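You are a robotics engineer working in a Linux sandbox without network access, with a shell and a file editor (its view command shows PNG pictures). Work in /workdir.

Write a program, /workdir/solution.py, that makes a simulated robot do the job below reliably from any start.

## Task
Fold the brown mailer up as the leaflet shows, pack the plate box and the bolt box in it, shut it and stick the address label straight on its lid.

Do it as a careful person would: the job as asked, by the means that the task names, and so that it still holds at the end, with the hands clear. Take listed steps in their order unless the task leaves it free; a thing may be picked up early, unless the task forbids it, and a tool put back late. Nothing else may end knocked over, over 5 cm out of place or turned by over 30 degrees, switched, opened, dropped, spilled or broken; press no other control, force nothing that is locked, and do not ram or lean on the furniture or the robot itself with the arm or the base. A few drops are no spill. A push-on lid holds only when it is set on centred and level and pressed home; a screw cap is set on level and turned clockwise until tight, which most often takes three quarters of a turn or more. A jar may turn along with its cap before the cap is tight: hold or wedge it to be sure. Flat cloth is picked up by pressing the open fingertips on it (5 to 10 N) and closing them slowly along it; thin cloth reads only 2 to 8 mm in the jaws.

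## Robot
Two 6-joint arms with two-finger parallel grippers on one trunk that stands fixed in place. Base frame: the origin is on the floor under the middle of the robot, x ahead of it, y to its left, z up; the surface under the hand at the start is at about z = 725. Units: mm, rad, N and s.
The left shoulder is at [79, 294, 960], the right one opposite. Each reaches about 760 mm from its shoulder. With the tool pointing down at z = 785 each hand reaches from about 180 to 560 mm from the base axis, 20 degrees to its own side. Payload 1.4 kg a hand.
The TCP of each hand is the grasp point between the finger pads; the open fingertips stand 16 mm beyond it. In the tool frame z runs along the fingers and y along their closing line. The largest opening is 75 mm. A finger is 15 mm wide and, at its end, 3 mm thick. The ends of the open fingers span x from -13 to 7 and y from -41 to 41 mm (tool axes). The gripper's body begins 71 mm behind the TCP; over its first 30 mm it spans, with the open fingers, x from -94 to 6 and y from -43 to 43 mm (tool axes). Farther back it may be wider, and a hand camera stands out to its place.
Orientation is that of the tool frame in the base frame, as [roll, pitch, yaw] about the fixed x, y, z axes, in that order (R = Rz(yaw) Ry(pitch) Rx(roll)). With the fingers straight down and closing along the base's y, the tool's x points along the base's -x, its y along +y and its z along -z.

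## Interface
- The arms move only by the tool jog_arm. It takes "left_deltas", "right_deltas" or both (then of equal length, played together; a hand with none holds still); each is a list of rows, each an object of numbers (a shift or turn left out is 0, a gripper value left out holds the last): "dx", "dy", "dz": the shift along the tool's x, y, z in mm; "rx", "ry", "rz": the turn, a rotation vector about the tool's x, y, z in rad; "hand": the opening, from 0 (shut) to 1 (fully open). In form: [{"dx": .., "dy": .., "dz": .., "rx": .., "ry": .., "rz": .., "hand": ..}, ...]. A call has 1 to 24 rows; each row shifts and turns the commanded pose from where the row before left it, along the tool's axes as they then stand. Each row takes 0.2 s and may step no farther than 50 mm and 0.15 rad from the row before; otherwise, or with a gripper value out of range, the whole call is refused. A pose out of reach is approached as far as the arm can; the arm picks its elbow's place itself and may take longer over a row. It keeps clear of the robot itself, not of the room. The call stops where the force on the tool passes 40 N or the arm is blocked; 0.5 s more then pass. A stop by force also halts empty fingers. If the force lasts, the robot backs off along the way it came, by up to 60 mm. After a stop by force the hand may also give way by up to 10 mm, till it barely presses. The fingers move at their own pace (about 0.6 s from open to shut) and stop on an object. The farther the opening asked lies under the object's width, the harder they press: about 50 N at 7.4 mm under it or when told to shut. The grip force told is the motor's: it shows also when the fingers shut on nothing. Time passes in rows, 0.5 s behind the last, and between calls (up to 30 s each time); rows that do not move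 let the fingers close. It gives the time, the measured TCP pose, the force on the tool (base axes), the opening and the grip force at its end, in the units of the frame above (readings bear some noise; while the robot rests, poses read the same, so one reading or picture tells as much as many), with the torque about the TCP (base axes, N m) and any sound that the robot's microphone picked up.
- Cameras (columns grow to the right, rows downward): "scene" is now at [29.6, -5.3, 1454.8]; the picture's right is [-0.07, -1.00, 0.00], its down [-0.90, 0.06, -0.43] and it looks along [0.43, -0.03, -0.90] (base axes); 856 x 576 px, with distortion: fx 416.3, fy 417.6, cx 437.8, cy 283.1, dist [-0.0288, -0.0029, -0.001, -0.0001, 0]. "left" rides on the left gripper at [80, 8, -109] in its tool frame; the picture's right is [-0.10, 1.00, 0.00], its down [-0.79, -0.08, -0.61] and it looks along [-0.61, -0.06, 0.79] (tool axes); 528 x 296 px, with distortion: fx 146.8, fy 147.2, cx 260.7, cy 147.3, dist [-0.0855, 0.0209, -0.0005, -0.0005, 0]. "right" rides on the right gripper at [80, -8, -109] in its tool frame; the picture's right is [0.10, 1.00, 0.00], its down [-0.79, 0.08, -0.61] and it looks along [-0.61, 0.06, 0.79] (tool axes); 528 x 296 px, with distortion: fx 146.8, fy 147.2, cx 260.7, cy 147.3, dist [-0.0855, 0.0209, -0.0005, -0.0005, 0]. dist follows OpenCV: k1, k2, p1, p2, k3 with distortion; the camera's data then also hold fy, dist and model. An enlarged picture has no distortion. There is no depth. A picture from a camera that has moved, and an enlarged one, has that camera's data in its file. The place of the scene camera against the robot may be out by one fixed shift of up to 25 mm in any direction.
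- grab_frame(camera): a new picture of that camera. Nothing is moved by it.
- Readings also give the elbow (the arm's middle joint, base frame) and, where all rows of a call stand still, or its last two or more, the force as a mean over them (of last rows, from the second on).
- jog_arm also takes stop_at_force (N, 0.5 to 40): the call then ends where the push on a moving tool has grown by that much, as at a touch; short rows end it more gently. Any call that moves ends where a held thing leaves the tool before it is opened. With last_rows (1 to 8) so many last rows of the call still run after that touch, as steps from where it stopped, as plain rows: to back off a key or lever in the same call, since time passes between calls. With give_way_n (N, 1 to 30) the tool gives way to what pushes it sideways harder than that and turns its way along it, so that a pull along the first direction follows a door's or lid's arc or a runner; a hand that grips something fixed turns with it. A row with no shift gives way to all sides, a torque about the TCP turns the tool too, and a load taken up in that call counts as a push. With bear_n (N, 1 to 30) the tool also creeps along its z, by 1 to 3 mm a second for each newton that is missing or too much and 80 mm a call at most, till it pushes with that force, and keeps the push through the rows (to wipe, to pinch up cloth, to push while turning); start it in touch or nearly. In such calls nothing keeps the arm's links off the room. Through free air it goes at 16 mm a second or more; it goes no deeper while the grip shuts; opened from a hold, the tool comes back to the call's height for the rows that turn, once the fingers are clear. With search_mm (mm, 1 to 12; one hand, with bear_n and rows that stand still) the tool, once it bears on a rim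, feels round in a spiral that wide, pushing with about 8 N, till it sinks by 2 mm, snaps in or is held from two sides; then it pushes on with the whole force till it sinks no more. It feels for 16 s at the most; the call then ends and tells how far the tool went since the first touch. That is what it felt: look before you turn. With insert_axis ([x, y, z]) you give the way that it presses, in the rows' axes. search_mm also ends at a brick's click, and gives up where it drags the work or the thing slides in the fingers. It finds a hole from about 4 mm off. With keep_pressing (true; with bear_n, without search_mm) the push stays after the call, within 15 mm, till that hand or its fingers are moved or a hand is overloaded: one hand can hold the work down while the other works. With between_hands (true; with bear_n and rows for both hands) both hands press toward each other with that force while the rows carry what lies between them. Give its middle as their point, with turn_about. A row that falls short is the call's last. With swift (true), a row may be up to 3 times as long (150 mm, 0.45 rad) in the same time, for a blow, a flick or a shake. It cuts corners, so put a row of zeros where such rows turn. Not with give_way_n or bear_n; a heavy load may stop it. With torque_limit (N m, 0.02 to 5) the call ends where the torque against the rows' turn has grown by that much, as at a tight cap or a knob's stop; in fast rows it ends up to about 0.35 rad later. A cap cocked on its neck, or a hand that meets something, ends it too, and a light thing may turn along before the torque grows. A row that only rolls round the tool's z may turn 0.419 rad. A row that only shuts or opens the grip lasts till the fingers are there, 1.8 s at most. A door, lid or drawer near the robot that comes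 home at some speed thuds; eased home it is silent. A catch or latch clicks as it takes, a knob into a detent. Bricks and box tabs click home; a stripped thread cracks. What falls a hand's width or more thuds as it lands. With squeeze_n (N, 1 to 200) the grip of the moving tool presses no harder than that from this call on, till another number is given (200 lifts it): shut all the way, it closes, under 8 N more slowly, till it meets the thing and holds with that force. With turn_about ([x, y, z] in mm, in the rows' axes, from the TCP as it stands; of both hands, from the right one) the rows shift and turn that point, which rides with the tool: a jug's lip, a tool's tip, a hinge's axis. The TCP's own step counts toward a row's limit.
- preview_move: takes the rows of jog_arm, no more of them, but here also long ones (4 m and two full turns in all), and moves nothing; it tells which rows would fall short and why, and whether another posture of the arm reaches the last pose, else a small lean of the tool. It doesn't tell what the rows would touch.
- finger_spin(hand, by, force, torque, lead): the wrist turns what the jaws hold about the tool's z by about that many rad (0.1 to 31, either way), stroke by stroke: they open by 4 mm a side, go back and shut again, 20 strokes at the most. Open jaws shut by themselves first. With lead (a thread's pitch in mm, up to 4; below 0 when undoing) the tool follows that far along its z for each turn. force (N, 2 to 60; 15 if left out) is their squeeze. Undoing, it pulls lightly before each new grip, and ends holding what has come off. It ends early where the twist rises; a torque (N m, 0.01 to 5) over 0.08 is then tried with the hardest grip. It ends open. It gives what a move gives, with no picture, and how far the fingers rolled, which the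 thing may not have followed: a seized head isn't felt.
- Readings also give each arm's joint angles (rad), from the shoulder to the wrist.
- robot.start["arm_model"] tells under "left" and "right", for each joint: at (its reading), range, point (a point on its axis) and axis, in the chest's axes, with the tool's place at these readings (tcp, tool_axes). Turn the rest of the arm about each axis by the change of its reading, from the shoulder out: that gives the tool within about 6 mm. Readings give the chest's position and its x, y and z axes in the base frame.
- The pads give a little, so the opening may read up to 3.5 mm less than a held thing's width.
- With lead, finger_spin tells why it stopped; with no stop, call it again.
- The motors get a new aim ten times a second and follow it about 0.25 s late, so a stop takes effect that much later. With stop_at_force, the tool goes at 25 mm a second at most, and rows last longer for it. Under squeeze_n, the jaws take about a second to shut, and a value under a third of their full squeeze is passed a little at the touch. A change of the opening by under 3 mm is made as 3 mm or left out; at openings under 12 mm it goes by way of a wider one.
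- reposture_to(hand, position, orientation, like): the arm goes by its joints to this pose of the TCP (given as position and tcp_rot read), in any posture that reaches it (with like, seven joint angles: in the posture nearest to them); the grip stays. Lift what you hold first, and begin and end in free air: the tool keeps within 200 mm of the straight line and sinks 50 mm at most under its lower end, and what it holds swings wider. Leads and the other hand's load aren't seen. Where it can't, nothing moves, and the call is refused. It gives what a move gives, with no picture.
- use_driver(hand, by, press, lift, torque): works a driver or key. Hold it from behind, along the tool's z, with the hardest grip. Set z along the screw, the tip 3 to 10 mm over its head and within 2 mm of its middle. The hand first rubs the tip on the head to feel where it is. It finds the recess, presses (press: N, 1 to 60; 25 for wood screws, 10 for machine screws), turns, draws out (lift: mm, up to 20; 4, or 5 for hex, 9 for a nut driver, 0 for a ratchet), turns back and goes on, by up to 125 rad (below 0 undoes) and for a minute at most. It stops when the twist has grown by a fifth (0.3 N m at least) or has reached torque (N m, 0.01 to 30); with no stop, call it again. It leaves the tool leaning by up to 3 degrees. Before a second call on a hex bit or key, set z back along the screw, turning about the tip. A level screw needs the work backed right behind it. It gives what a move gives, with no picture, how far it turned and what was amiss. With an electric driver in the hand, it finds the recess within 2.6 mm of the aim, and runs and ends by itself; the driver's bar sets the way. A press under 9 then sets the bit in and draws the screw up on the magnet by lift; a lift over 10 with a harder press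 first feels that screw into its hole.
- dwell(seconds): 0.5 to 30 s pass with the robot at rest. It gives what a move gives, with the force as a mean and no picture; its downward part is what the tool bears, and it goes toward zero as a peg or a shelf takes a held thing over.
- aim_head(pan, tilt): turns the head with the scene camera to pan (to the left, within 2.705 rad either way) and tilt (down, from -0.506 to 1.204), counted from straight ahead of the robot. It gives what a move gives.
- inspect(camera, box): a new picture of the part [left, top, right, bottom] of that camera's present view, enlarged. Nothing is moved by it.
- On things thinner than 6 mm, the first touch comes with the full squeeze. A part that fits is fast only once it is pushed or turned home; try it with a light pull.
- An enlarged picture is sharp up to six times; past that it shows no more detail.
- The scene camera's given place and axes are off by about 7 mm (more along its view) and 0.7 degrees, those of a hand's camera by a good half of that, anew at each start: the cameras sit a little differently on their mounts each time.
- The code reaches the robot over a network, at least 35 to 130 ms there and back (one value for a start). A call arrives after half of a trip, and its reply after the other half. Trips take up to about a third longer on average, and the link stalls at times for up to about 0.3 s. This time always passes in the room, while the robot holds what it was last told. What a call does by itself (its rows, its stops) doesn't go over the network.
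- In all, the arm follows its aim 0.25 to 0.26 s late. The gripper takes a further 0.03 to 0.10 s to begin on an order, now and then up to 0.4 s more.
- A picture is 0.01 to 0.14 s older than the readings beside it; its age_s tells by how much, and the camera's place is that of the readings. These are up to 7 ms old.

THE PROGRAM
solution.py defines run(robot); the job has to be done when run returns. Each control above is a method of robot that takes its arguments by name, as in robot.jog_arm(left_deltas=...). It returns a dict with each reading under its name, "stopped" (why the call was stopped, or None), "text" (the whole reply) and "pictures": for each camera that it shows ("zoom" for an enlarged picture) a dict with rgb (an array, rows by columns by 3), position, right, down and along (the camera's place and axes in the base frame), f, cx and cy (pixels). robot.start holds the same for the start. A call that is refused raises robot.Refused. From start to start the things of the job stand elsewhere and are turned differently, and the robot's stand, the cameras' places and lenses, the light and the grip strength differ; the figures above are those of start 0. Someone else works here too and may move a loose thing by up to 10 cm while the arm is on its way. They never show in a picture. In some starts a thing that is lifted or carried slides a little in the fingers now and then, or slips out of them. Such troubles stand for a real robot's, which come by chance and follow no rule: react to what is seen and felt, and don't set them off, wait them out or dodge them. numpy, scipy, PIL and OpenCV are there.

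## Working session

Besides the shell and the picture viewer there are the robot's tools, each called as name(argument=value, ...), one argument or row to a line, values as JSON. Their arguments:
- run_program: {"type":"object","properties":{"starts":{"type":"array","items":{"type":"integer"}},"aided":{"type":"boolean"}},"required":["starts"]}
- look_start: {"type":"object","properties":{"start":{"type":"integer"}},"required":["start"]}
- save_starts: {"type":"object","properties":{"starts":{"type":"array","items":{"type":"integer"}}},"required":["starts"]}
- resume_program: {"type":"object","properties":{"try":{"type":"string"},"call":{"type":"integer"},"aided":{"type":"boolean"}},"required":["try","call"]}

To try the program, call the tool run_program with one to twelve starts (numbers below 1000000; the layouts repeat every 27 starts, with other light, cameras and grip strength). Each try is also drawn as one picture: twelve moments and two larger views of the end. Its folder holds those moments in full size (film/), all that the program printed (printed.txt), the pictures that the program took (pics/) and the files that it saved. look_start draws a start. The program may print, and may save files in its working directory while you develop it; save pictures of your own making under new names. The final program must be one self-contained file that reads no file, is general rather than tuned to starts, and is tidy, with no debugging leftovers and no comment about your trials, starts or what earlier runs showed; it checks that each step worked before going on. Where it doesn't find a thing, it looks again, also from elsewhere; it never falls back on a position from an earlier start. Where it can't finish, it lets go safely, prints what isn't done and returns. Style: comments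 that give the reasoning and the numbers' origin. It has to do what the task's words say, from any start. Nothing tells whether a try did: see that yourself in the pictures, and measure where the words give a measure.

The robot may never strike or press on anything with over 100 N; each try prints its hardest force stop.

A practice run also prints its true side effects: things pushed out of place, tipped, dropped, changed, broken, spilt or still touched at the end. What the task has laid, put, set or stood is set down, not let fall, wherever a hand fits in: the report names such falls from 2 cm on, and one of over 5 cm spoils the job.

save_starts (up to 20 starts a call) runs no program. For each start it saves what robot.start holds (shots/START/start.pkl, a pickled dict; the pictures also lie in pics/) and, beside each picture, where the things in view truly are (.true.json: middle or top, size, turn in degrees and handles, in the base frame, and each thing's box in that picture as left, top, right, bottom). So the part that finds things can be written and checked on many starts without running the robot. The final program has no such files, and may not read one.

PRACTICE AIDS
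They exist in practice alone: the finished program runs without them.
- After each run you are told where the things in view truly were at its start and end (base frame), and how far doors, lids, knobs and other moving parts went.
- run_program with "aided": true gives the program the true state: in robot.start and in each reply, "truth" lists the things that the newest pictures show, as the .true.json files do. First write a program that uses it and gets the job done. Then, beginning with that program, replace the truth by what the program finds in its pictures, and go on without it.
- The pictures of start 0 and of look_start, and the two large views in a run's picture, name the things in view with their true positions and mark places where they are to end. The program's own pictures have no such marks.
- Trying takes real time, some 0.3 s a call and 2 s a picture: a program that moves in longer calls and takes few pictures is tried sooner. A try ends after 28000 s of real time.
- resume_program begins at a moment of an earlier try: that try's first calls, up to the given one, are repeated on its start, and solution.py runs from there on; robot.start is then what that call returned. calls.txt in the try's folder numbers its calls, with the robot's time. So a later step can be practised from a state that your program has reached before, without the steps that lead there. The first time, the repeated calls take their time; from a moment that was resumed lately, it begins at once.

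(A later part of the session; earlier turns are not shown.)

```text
truly, parts that move: brown mailer left lid wing turns from 90 (shut) to 0 (open) degrees: 0 at the start, -10 to 52.6 on the way, 4.9 at the end; brown mailer tuck flap turns from 90 (shut) to 0 (open) degrees: -0 at the start, -0 to 0.1 on the way, 0.1 at the end; brown mailer lid turns from 90 (shut) to 0 (open) degrees: -0 at the start, -4.3 to 4 on the way, -2.3 at the end; brown mailer left back ear turns from 90 (shut) to 0 (open) degrees: 0 at the start, -3.5 to 154.7 on the way, 89.5 at the end; brown mailer back wall turns from 90 (shut) to 0 (open) degrees: -0 at the start, -0.1 to 87.8 on the way, 87.8 at the end; brown mailer right lid wing turns from 90 (shut) to 0 (open) degrees: 0 at the start, -7.4 to 116.2 on the way, 11.8 at the end; brown mailer right back ear turns from 90 (shut) to 0 (open) degrees: 0 at the start, -3.5 to 159 on the way, 87.1 at the end; brown mailer left outer wall turns from 90 (shut) to 0 (open) degrees: 0 at the start, 0 to 95.3 on the way, 89.5 at the end

start 8: the program ran to its end; ended at 2216 s after 1110 calls; force stops 0; side effects: none; picture: runs/125_start8/film.png
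truly, at the start (base frame, mm): brown mailer middle [397.0, 223.0, 726.0], turned -87.0 degrees; plate box middle [432.0, 550.0, 735.0], turned 31.0 degrees; brown mailer inside top [401.0, 223.0, 728.0], turned -87.0 degrees; bolt box middle [578.0, 480.0, 734.0], turned 174.0 degrees; address label middle [471.0, -168.0, 800.0], turned -114.0 degrees; brown mailer right front ear middle [313.0, 86.0, 726.0], turned to -0.0 degrees (shut 90.0, open 0.0); brown mailer right inner wall middle [409.0, 14.0, 726.0], turned to 0.0 degrees (shut 90.0, open 0.0); brown mailer right wall top middle [407.0, 49.0, 726.0], turned to 0.0 degrees (shut 90.0, open 0.0); brown mailer right outer wall middle [405.0, 83.0, 726.0], turned to 0.0 degrees (shut 90.0, open 0.0); brown mailer front wall middle [305.0, 218.0, 726.0], turned to 0.0 degrees (shut 90.0, open 0.0); brown mailer right back ear middle [496.0, 96.0, 726.0], turned to 0.0 degrees (shut 90.0, open 0.0); label feeder middle [512.0, -186.0, 762.0], turned -114.0 degrees; brown mailer left inner wall middle [386.0, 432.0, 726.0], turned to 0.0 degrees (shut 90.0, open 0.0); brown mailer back wall middle [490.0, 228.0, 726.0], turned to -0.0 degrees (shut 90.0, open 0.0); brown mailer left front ear middle [298.0, 350.0, 726.0], turned to -0.0 degrees (shut 90.0, open 0.0); brown mailer left wall top middle [388.0, 398.0, 726.0], turned to 0.0 degrees (shut 90.0, open 0.0)
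truly, at the end (base frame, mm): brown mailer middle [413.0, 217.0, 726.0], turned -92.0 degrees; plate box middle [432.0, 550.0, 735.0], turned 31.0 degrees; brown mailer inside top [417.0, 217.0, 728.0], turned -92.0 degrees; bolt box middle [578.0, 480.0, 734.0], turned 174.0 degrees; address label middle [471.0, -168.0, 800.0], turned -114.0 degrees; brown mailer left lid wing middle [475.0, 334.0, 851.0], turned to 16.2 degrees (shut 90.0, open 0.0); brown mailer left wall top middle [417.0, 322.0, 790.0], turned to 90.0 degrees (shut 90.0, open 0.0); brown mailer left front ear middle [382.0, 323.0, 758.0], turned to 89.5 degrees (shut 90.0, open 0.0); brown mailer left outer wall middle [417.0, 326.0, 758.0], turned to 89.6 degrees (shut 90.0, open 0.0); brown mailer left inner wall middle [417.0, 318.0, 759.0], turned to 89.4 degrees (shut 90.0, open 0.0); brown mailer tuck flap middle [478.0, 215.0, 937.0], turned to 0.0 degrees (shut 90.0, open 0.0); brown mailer left back ear middle [452.0, 321.0, 757.0], turned to 89.5 degrees (shut 90.0, open 0.0); brown mailer front wall middle [350.0, 220.0, 758.0], turned to 87.6 degrees (shut 90.0, open 0.0); brown mailer lid middle [477.0, 215.0, 849.0], turned to -0.4 degrees (shut 90.0, open 0.0); brown mailer back wall middle [475.0, 215.0, 758.0], turned to 89.3 degrees (shut 90.0, open 0.0); brown mailer right front ear middle [373.0, 110.0, 758.0], turned to 81.5 degrees (shut 90.0, open 0.0)
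truly, parts that move: brown mailer right front ear turns from 90 (shut) to 0 (open) degrees: -0 at the start, -0.1 to 160.8 on the way, 81.5 at the end; brown mailer right inner wall turns from 90 (shut) to 0 (open) degrees: 0 at the start, 0 to 102.2 on the way, 57.4 at the end; brown mailer right wall top turns from 90 (shut) to 0 (open) degrees: 0 at the start, -1 to 13.8 on the way, 1.1 at the end; brown mailer right outer wall turns from 90 (shut) to 0 (open) degrees: 0 at the start, -0.9 to 52 on the way, 11.8 at the end; brown mailer front wall turns from 90 (shut) to 0 (open) degrees: 0 at the start, 0 to 131.6 on the way, 87.6 at the end; brown mailer right back ear turns from 90 (shut) to 0 (open) degrees: 0 at the start, -4.1 to 157.6 on the way, 91.9 at the end; brown mailer left inner wall turns from 90 (shut) to 0 (open) degrees: 0 at the start, 0 to 123.2 on the way, 89.4 at the end; brown mailer back wall turns from 90 (shut) to 0 (open) degrees: -0 at the start, -0 to 89.3 on the way, 89.3 at the end

start 13: the program ran to its end; ended at 175 s after 112 calls; force stops 0; side effects: none; picture: runs/125_start13/film.png
truly, at the start (base frame, mm): brown mailer middle [486.0, 255.0, 726.0], turned -89.0 degrees; plate box middle [299.0, 599.0, 735.0], turned -98.0 degrees; brown mailer inside top [490.0, 255.0, 728.0], turned -89.0 degrees; bolt box middle [518.0, 574.0, 734.0], turned 122.0 degrees; address label middle [423.0, -187.0, 800.0], turned -53.0 degrees; brown mailer left front ear middle [392.0, 386.0, 726.0], turned to -0.0 degrees (shut 90.0, open 0.0); brown mailer right front ear middle [397.0, 121.0, 726.0], turned to -0.0 degrees (shut 90.0, open 0.0); brown mailer left wall top middle [483.0, 430.0, 726.0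], turned to 0.0 degrees (shut 90.0, open 0.0); brown mailer left outer wall middle [483.0, 395.0, 726.0], turned to 0.0 degrees (shut 90.0, open 0.0); brown mailer left inner wall middle [482.0, 464.0, 726.0], turned to 0.0 degrees (shut 90.0, open 0.0); brown mailer right inner wall middle [491.0, 46.0, 726.0], turned to 0.0 degrees (shut 90.0, open 0.0); label feeder middle [460.0, -160.0, 762.0], turned -53.0 degrees; brown mailer right wall top middle [490.0, 81.0, 726.0], turned to 0.0 degrees (shut 90.0, open 0.0); brown mailer front wall middle [394.0, 253.0, 726.0], turned to 0.0 degrees (shut 90.0, open 0.0); brown mailer right outer wall middle [489.0, 115.0, 726.0], turned to 0.0 degrees (shut 90.0, open 0.0); brown mailer left back ear middle [575.0, 390.0, 726.0], turned to 0.0 degrees (shut 90.0, open 0.0)
truly, at the end (base frame, mm): brown mailer middle [486.0, 255.0, 727.0], turned -89.0 degrees; plate box middle [299.0, 599.0, 735.0], turned -98.0 degrees; brown mailer inside top [490.0, 255.0, 728.0], turned -89.0 degrees; bolt box middle [518.0, 574.0, 734.0], turned 122.0 degrees; address label middle [423.0, -187.0, 800.0], turned -53.0 degrees; brown mailer right front ear middle [397.0, 121.0, 727.0], turned to 0.0 degrees (shut 90.0, open 0.0); brown mailer right outer wall middle [489.0, 115.0, 727.0], turned to 0.0 degrees (shut 90.0, open 0.0); brown mailer front wall middle [394.0, 253.0, 727.0], turned to -0.0 degrees (shut 90.0, open 0.0); brown mailer right wall top middle [490.0, 81.0, 727.0], turned to -0.0 degrees (shut 90.0, open 0.0); brown mailer right inner wall middle [491.0, 46.0, 727.0], turned to -0.0 degrees (shut 90.0, open 0.0); brown mailer right back ear middle [581.0, 125.0, 726.0], turned to 0.0 degrees (shut 90.0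, open 0.0); brown mailer left front ear middle [392.0, 386.0, 727.0], turned to 0.0 degrees (shut 90.0, open 0.0); brown mailer back wall middle [579.0, 257.0, 726.0], turned to -0.0 degrees (shut 90.0, open 0.0); brown mailer left outer wall middle [483.0, 395.0, 727.0], turned to -0.0 degrees (shut 90.0, open 0.0); brown mailer left wall top middle [483.0, 430.0, 727.0], turned to -0.0 degrees (shut 90.0, open 0.0); label feeder middle [460.0, -160.0, 762.0], turned -53.0 degrees
truly, parts that move: brown mailer left front ear turns from 90 (shut) to 0 (open) degrees: -0 at the start, -0 to -0 on the way, 0 at the end; brown mailer right front ear turns from 90 (shut) to 0 (open) degrees: -0 at the start, -0 to -0 on the way, 0 at the end; brown mailer left wall top turns from 90 (shut) to 0 (open) degrees: 0 at the start, 0 to 0 on the way, -0 at the end; brown mailer left outer wall turns from 90 (shut) to 0 (open) degrees: 0 at the start, 0 to 0 on the way, -0 at the end; brown mailer left inner wall turns from 90 (shut) to 0 (open) degrees: 0 at the start, 0 to 0 on the way, -0 at the end; brown mailer right inner wall turns from 90 (shut) to 0 (open) degrees: 0 at the start, 0 to 0 on the way, -0 at the end; brown mailer right wall top turns from 90 (shut) to 0 (open) degrees: 0 at the start, 0 to 0 on the way, -0 at the end; brown mailer front wall turns from 90 (shut) to 0 (open) degrees: 0 at the start, 0 to 0 on the way, -0 at the end

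start 20: the program ran to its end; ended at 944 s after 503 calls; force stops 0; side effects: none; picture: runs/125_start20/film.png
truly, at the start (base frame, mm): brown mailer middle [346.0, -32.0, 726.0], turned -90.0 degrees; plate box middle [402.0, 413.0, 735.0], turned 27.0 degrees; brown mailer inside top [350.0, -32.0, 728.0], turned -90.0 degrees; bolt box middle [605.0, 191.0, 734.0], turned 32.0 degrees; address label middle [278.0, -415.0, 800.0], turned -101.0 degrees; brown mailer right outer wall middle [346.0, -172.0, 726.0], turned to 0.0 degrees (shut 90.0, open 0.0); brown mailer right front ear middle [254.0, -164.0, 726.0], turned to -0.0 degrees (shut 90.0, open 0.0); brown mailer right wall top middle [345.0, -207.0, 726.0], turned to 0.0 degrees (shut 90.0, open 0.0); brown mailer front wall middle [253.0, -32.0, 726.0], turned to 0.0 degrees (shut 90.0, open 0.0); brown mailer right inner wall middle [345.0, -241.0, 726.0], turned to 0.0 degrees (shut 90.0, open 0.0); brown mailer right back ear middle [437.0, -165.0, 726.0], turned to 0.0 degrees (shut 90.0, open 0.0); brown mailer back wall middle [439.0, -33.0, 726.0], turned to -0.0 degrees (shut 90.0, open 0.0); brown mailer left wall top middle [346.0, 143.0, 726.0], turned to 0.0 degrees (shut 90.0, open 0.0); brown mailer left inner wall middle [346.0, 177.0, 726.0], turned to 0.0 degrees (shut 90.0, open 0.0); brown mailer left outer wall middle [346.0, 108.0, 726.0], turned to 0.0 degrees (shut 90.0, open 0.0); brown mailer left front ear middle [254.0, 100.0, 726.0], turned to -0.0 degrees (shut 90.0, open 0.0)
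truly, at the end (base frame, mm): brown mailer middle [384.0, -45.0, 726.0], turned -91.0 degrees; plate box middle [402.0, 413.0, 735.0], turned 27.0 degrees; brown mailer inside top [388.0, -46.0, 728.0], turned -91.0 degrees; bolt box middle [605.0, 191.0, 734.0], turned 32.0 degrees; address label middle [278.0, -415.0, 800.0], turned -101.0 degrees; label feeder middle [322.0, -423.0, 762.0], turned -101.0 degrees; brown mailer right inner wall middle [380.0, -248.0, 746.0], turned to 36.2 degrees (shut 90.0, open 0.0); brown mailer right wall top middle [381.0, -220.0, 727.0], turned to 1.2 degrees (shut 90.0, open 0.0); brown mailer right front ear middle [290.0, -176.0, 727.0], turned to 0.3 degrees (shut 90.0, open 0.0); brown mailer right outer wall middle [381.0, -185.0, 727.0], turned to 0.1 degrees (shut 90.0, open 0.0); brown mailer left inner wall middle [388.0, 158.0, 744.0], turned to 34.3 degrees (shut 90.0, open 0.0); brown mailer right back ear middle [473.0, -180.0, 727.0], turned to 0.0 degrees (shut 90.0, open 0.0); brown mailer left wall top middle [388.0, 129.0, 727.0], turned to 0.1 degrees (shut 90.0, open 0.0); brown mailer left front ear middle [295.0, 89.0, 727.0], turned to 0.0 degrees (shut 90.0, open 0.0); brown mailer left outer wall middle [387.0, 94.0, 727.0], turned to 0.1 degrees (shut 90.0, open 0.0); brown mailer right lid wing middle [567.0, -170.0, 727.0], turned to 0.1 degrees (shut 90.0, open 0.0)
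truly, parts that move: brown mailer right outer wall turns from 90 (shut) to 0 (open) degrees: 0 at the start, -0.1 to 0.1 on the way, 0.1 at the end; brown mailer right front ear turns from 90 (shut) to 0 (open) degrees: -0 at the start, -0 to 0.3 on the way, 0.3 at the end; brown mailer right wall top turns from 90 (shut) to 0 (open) degrees: 0 at the start, -0.3 to 11.7 on the way, 1.2 at the end; brown mailer front wall turns from 90 (shut) to 0 (open) degrees: 0 at the start, 0 to 0.1 on the way, 0 at the end; brown mailer right inner wall turns from 90 (shut) to 0 (open) degrees: 0 at the start, 0 to 69 on the way, 36.2 at the end; brown mailer right back ear turns from 90 (shut) to 0 (open) degrees: 0 at the start, 0 to 0 on the way, 0 at the end; brown mailer back wall turns from 90 (shut) to 0 (open) degrees: -0 at the start, -0 to -0 on the way, 0 at the end; brown mailer left wall top turns from 90 (shut) to 0 (open) degrees: 0 at the start, -0.1 to 11.8 on the way, 0.1 at the end
```

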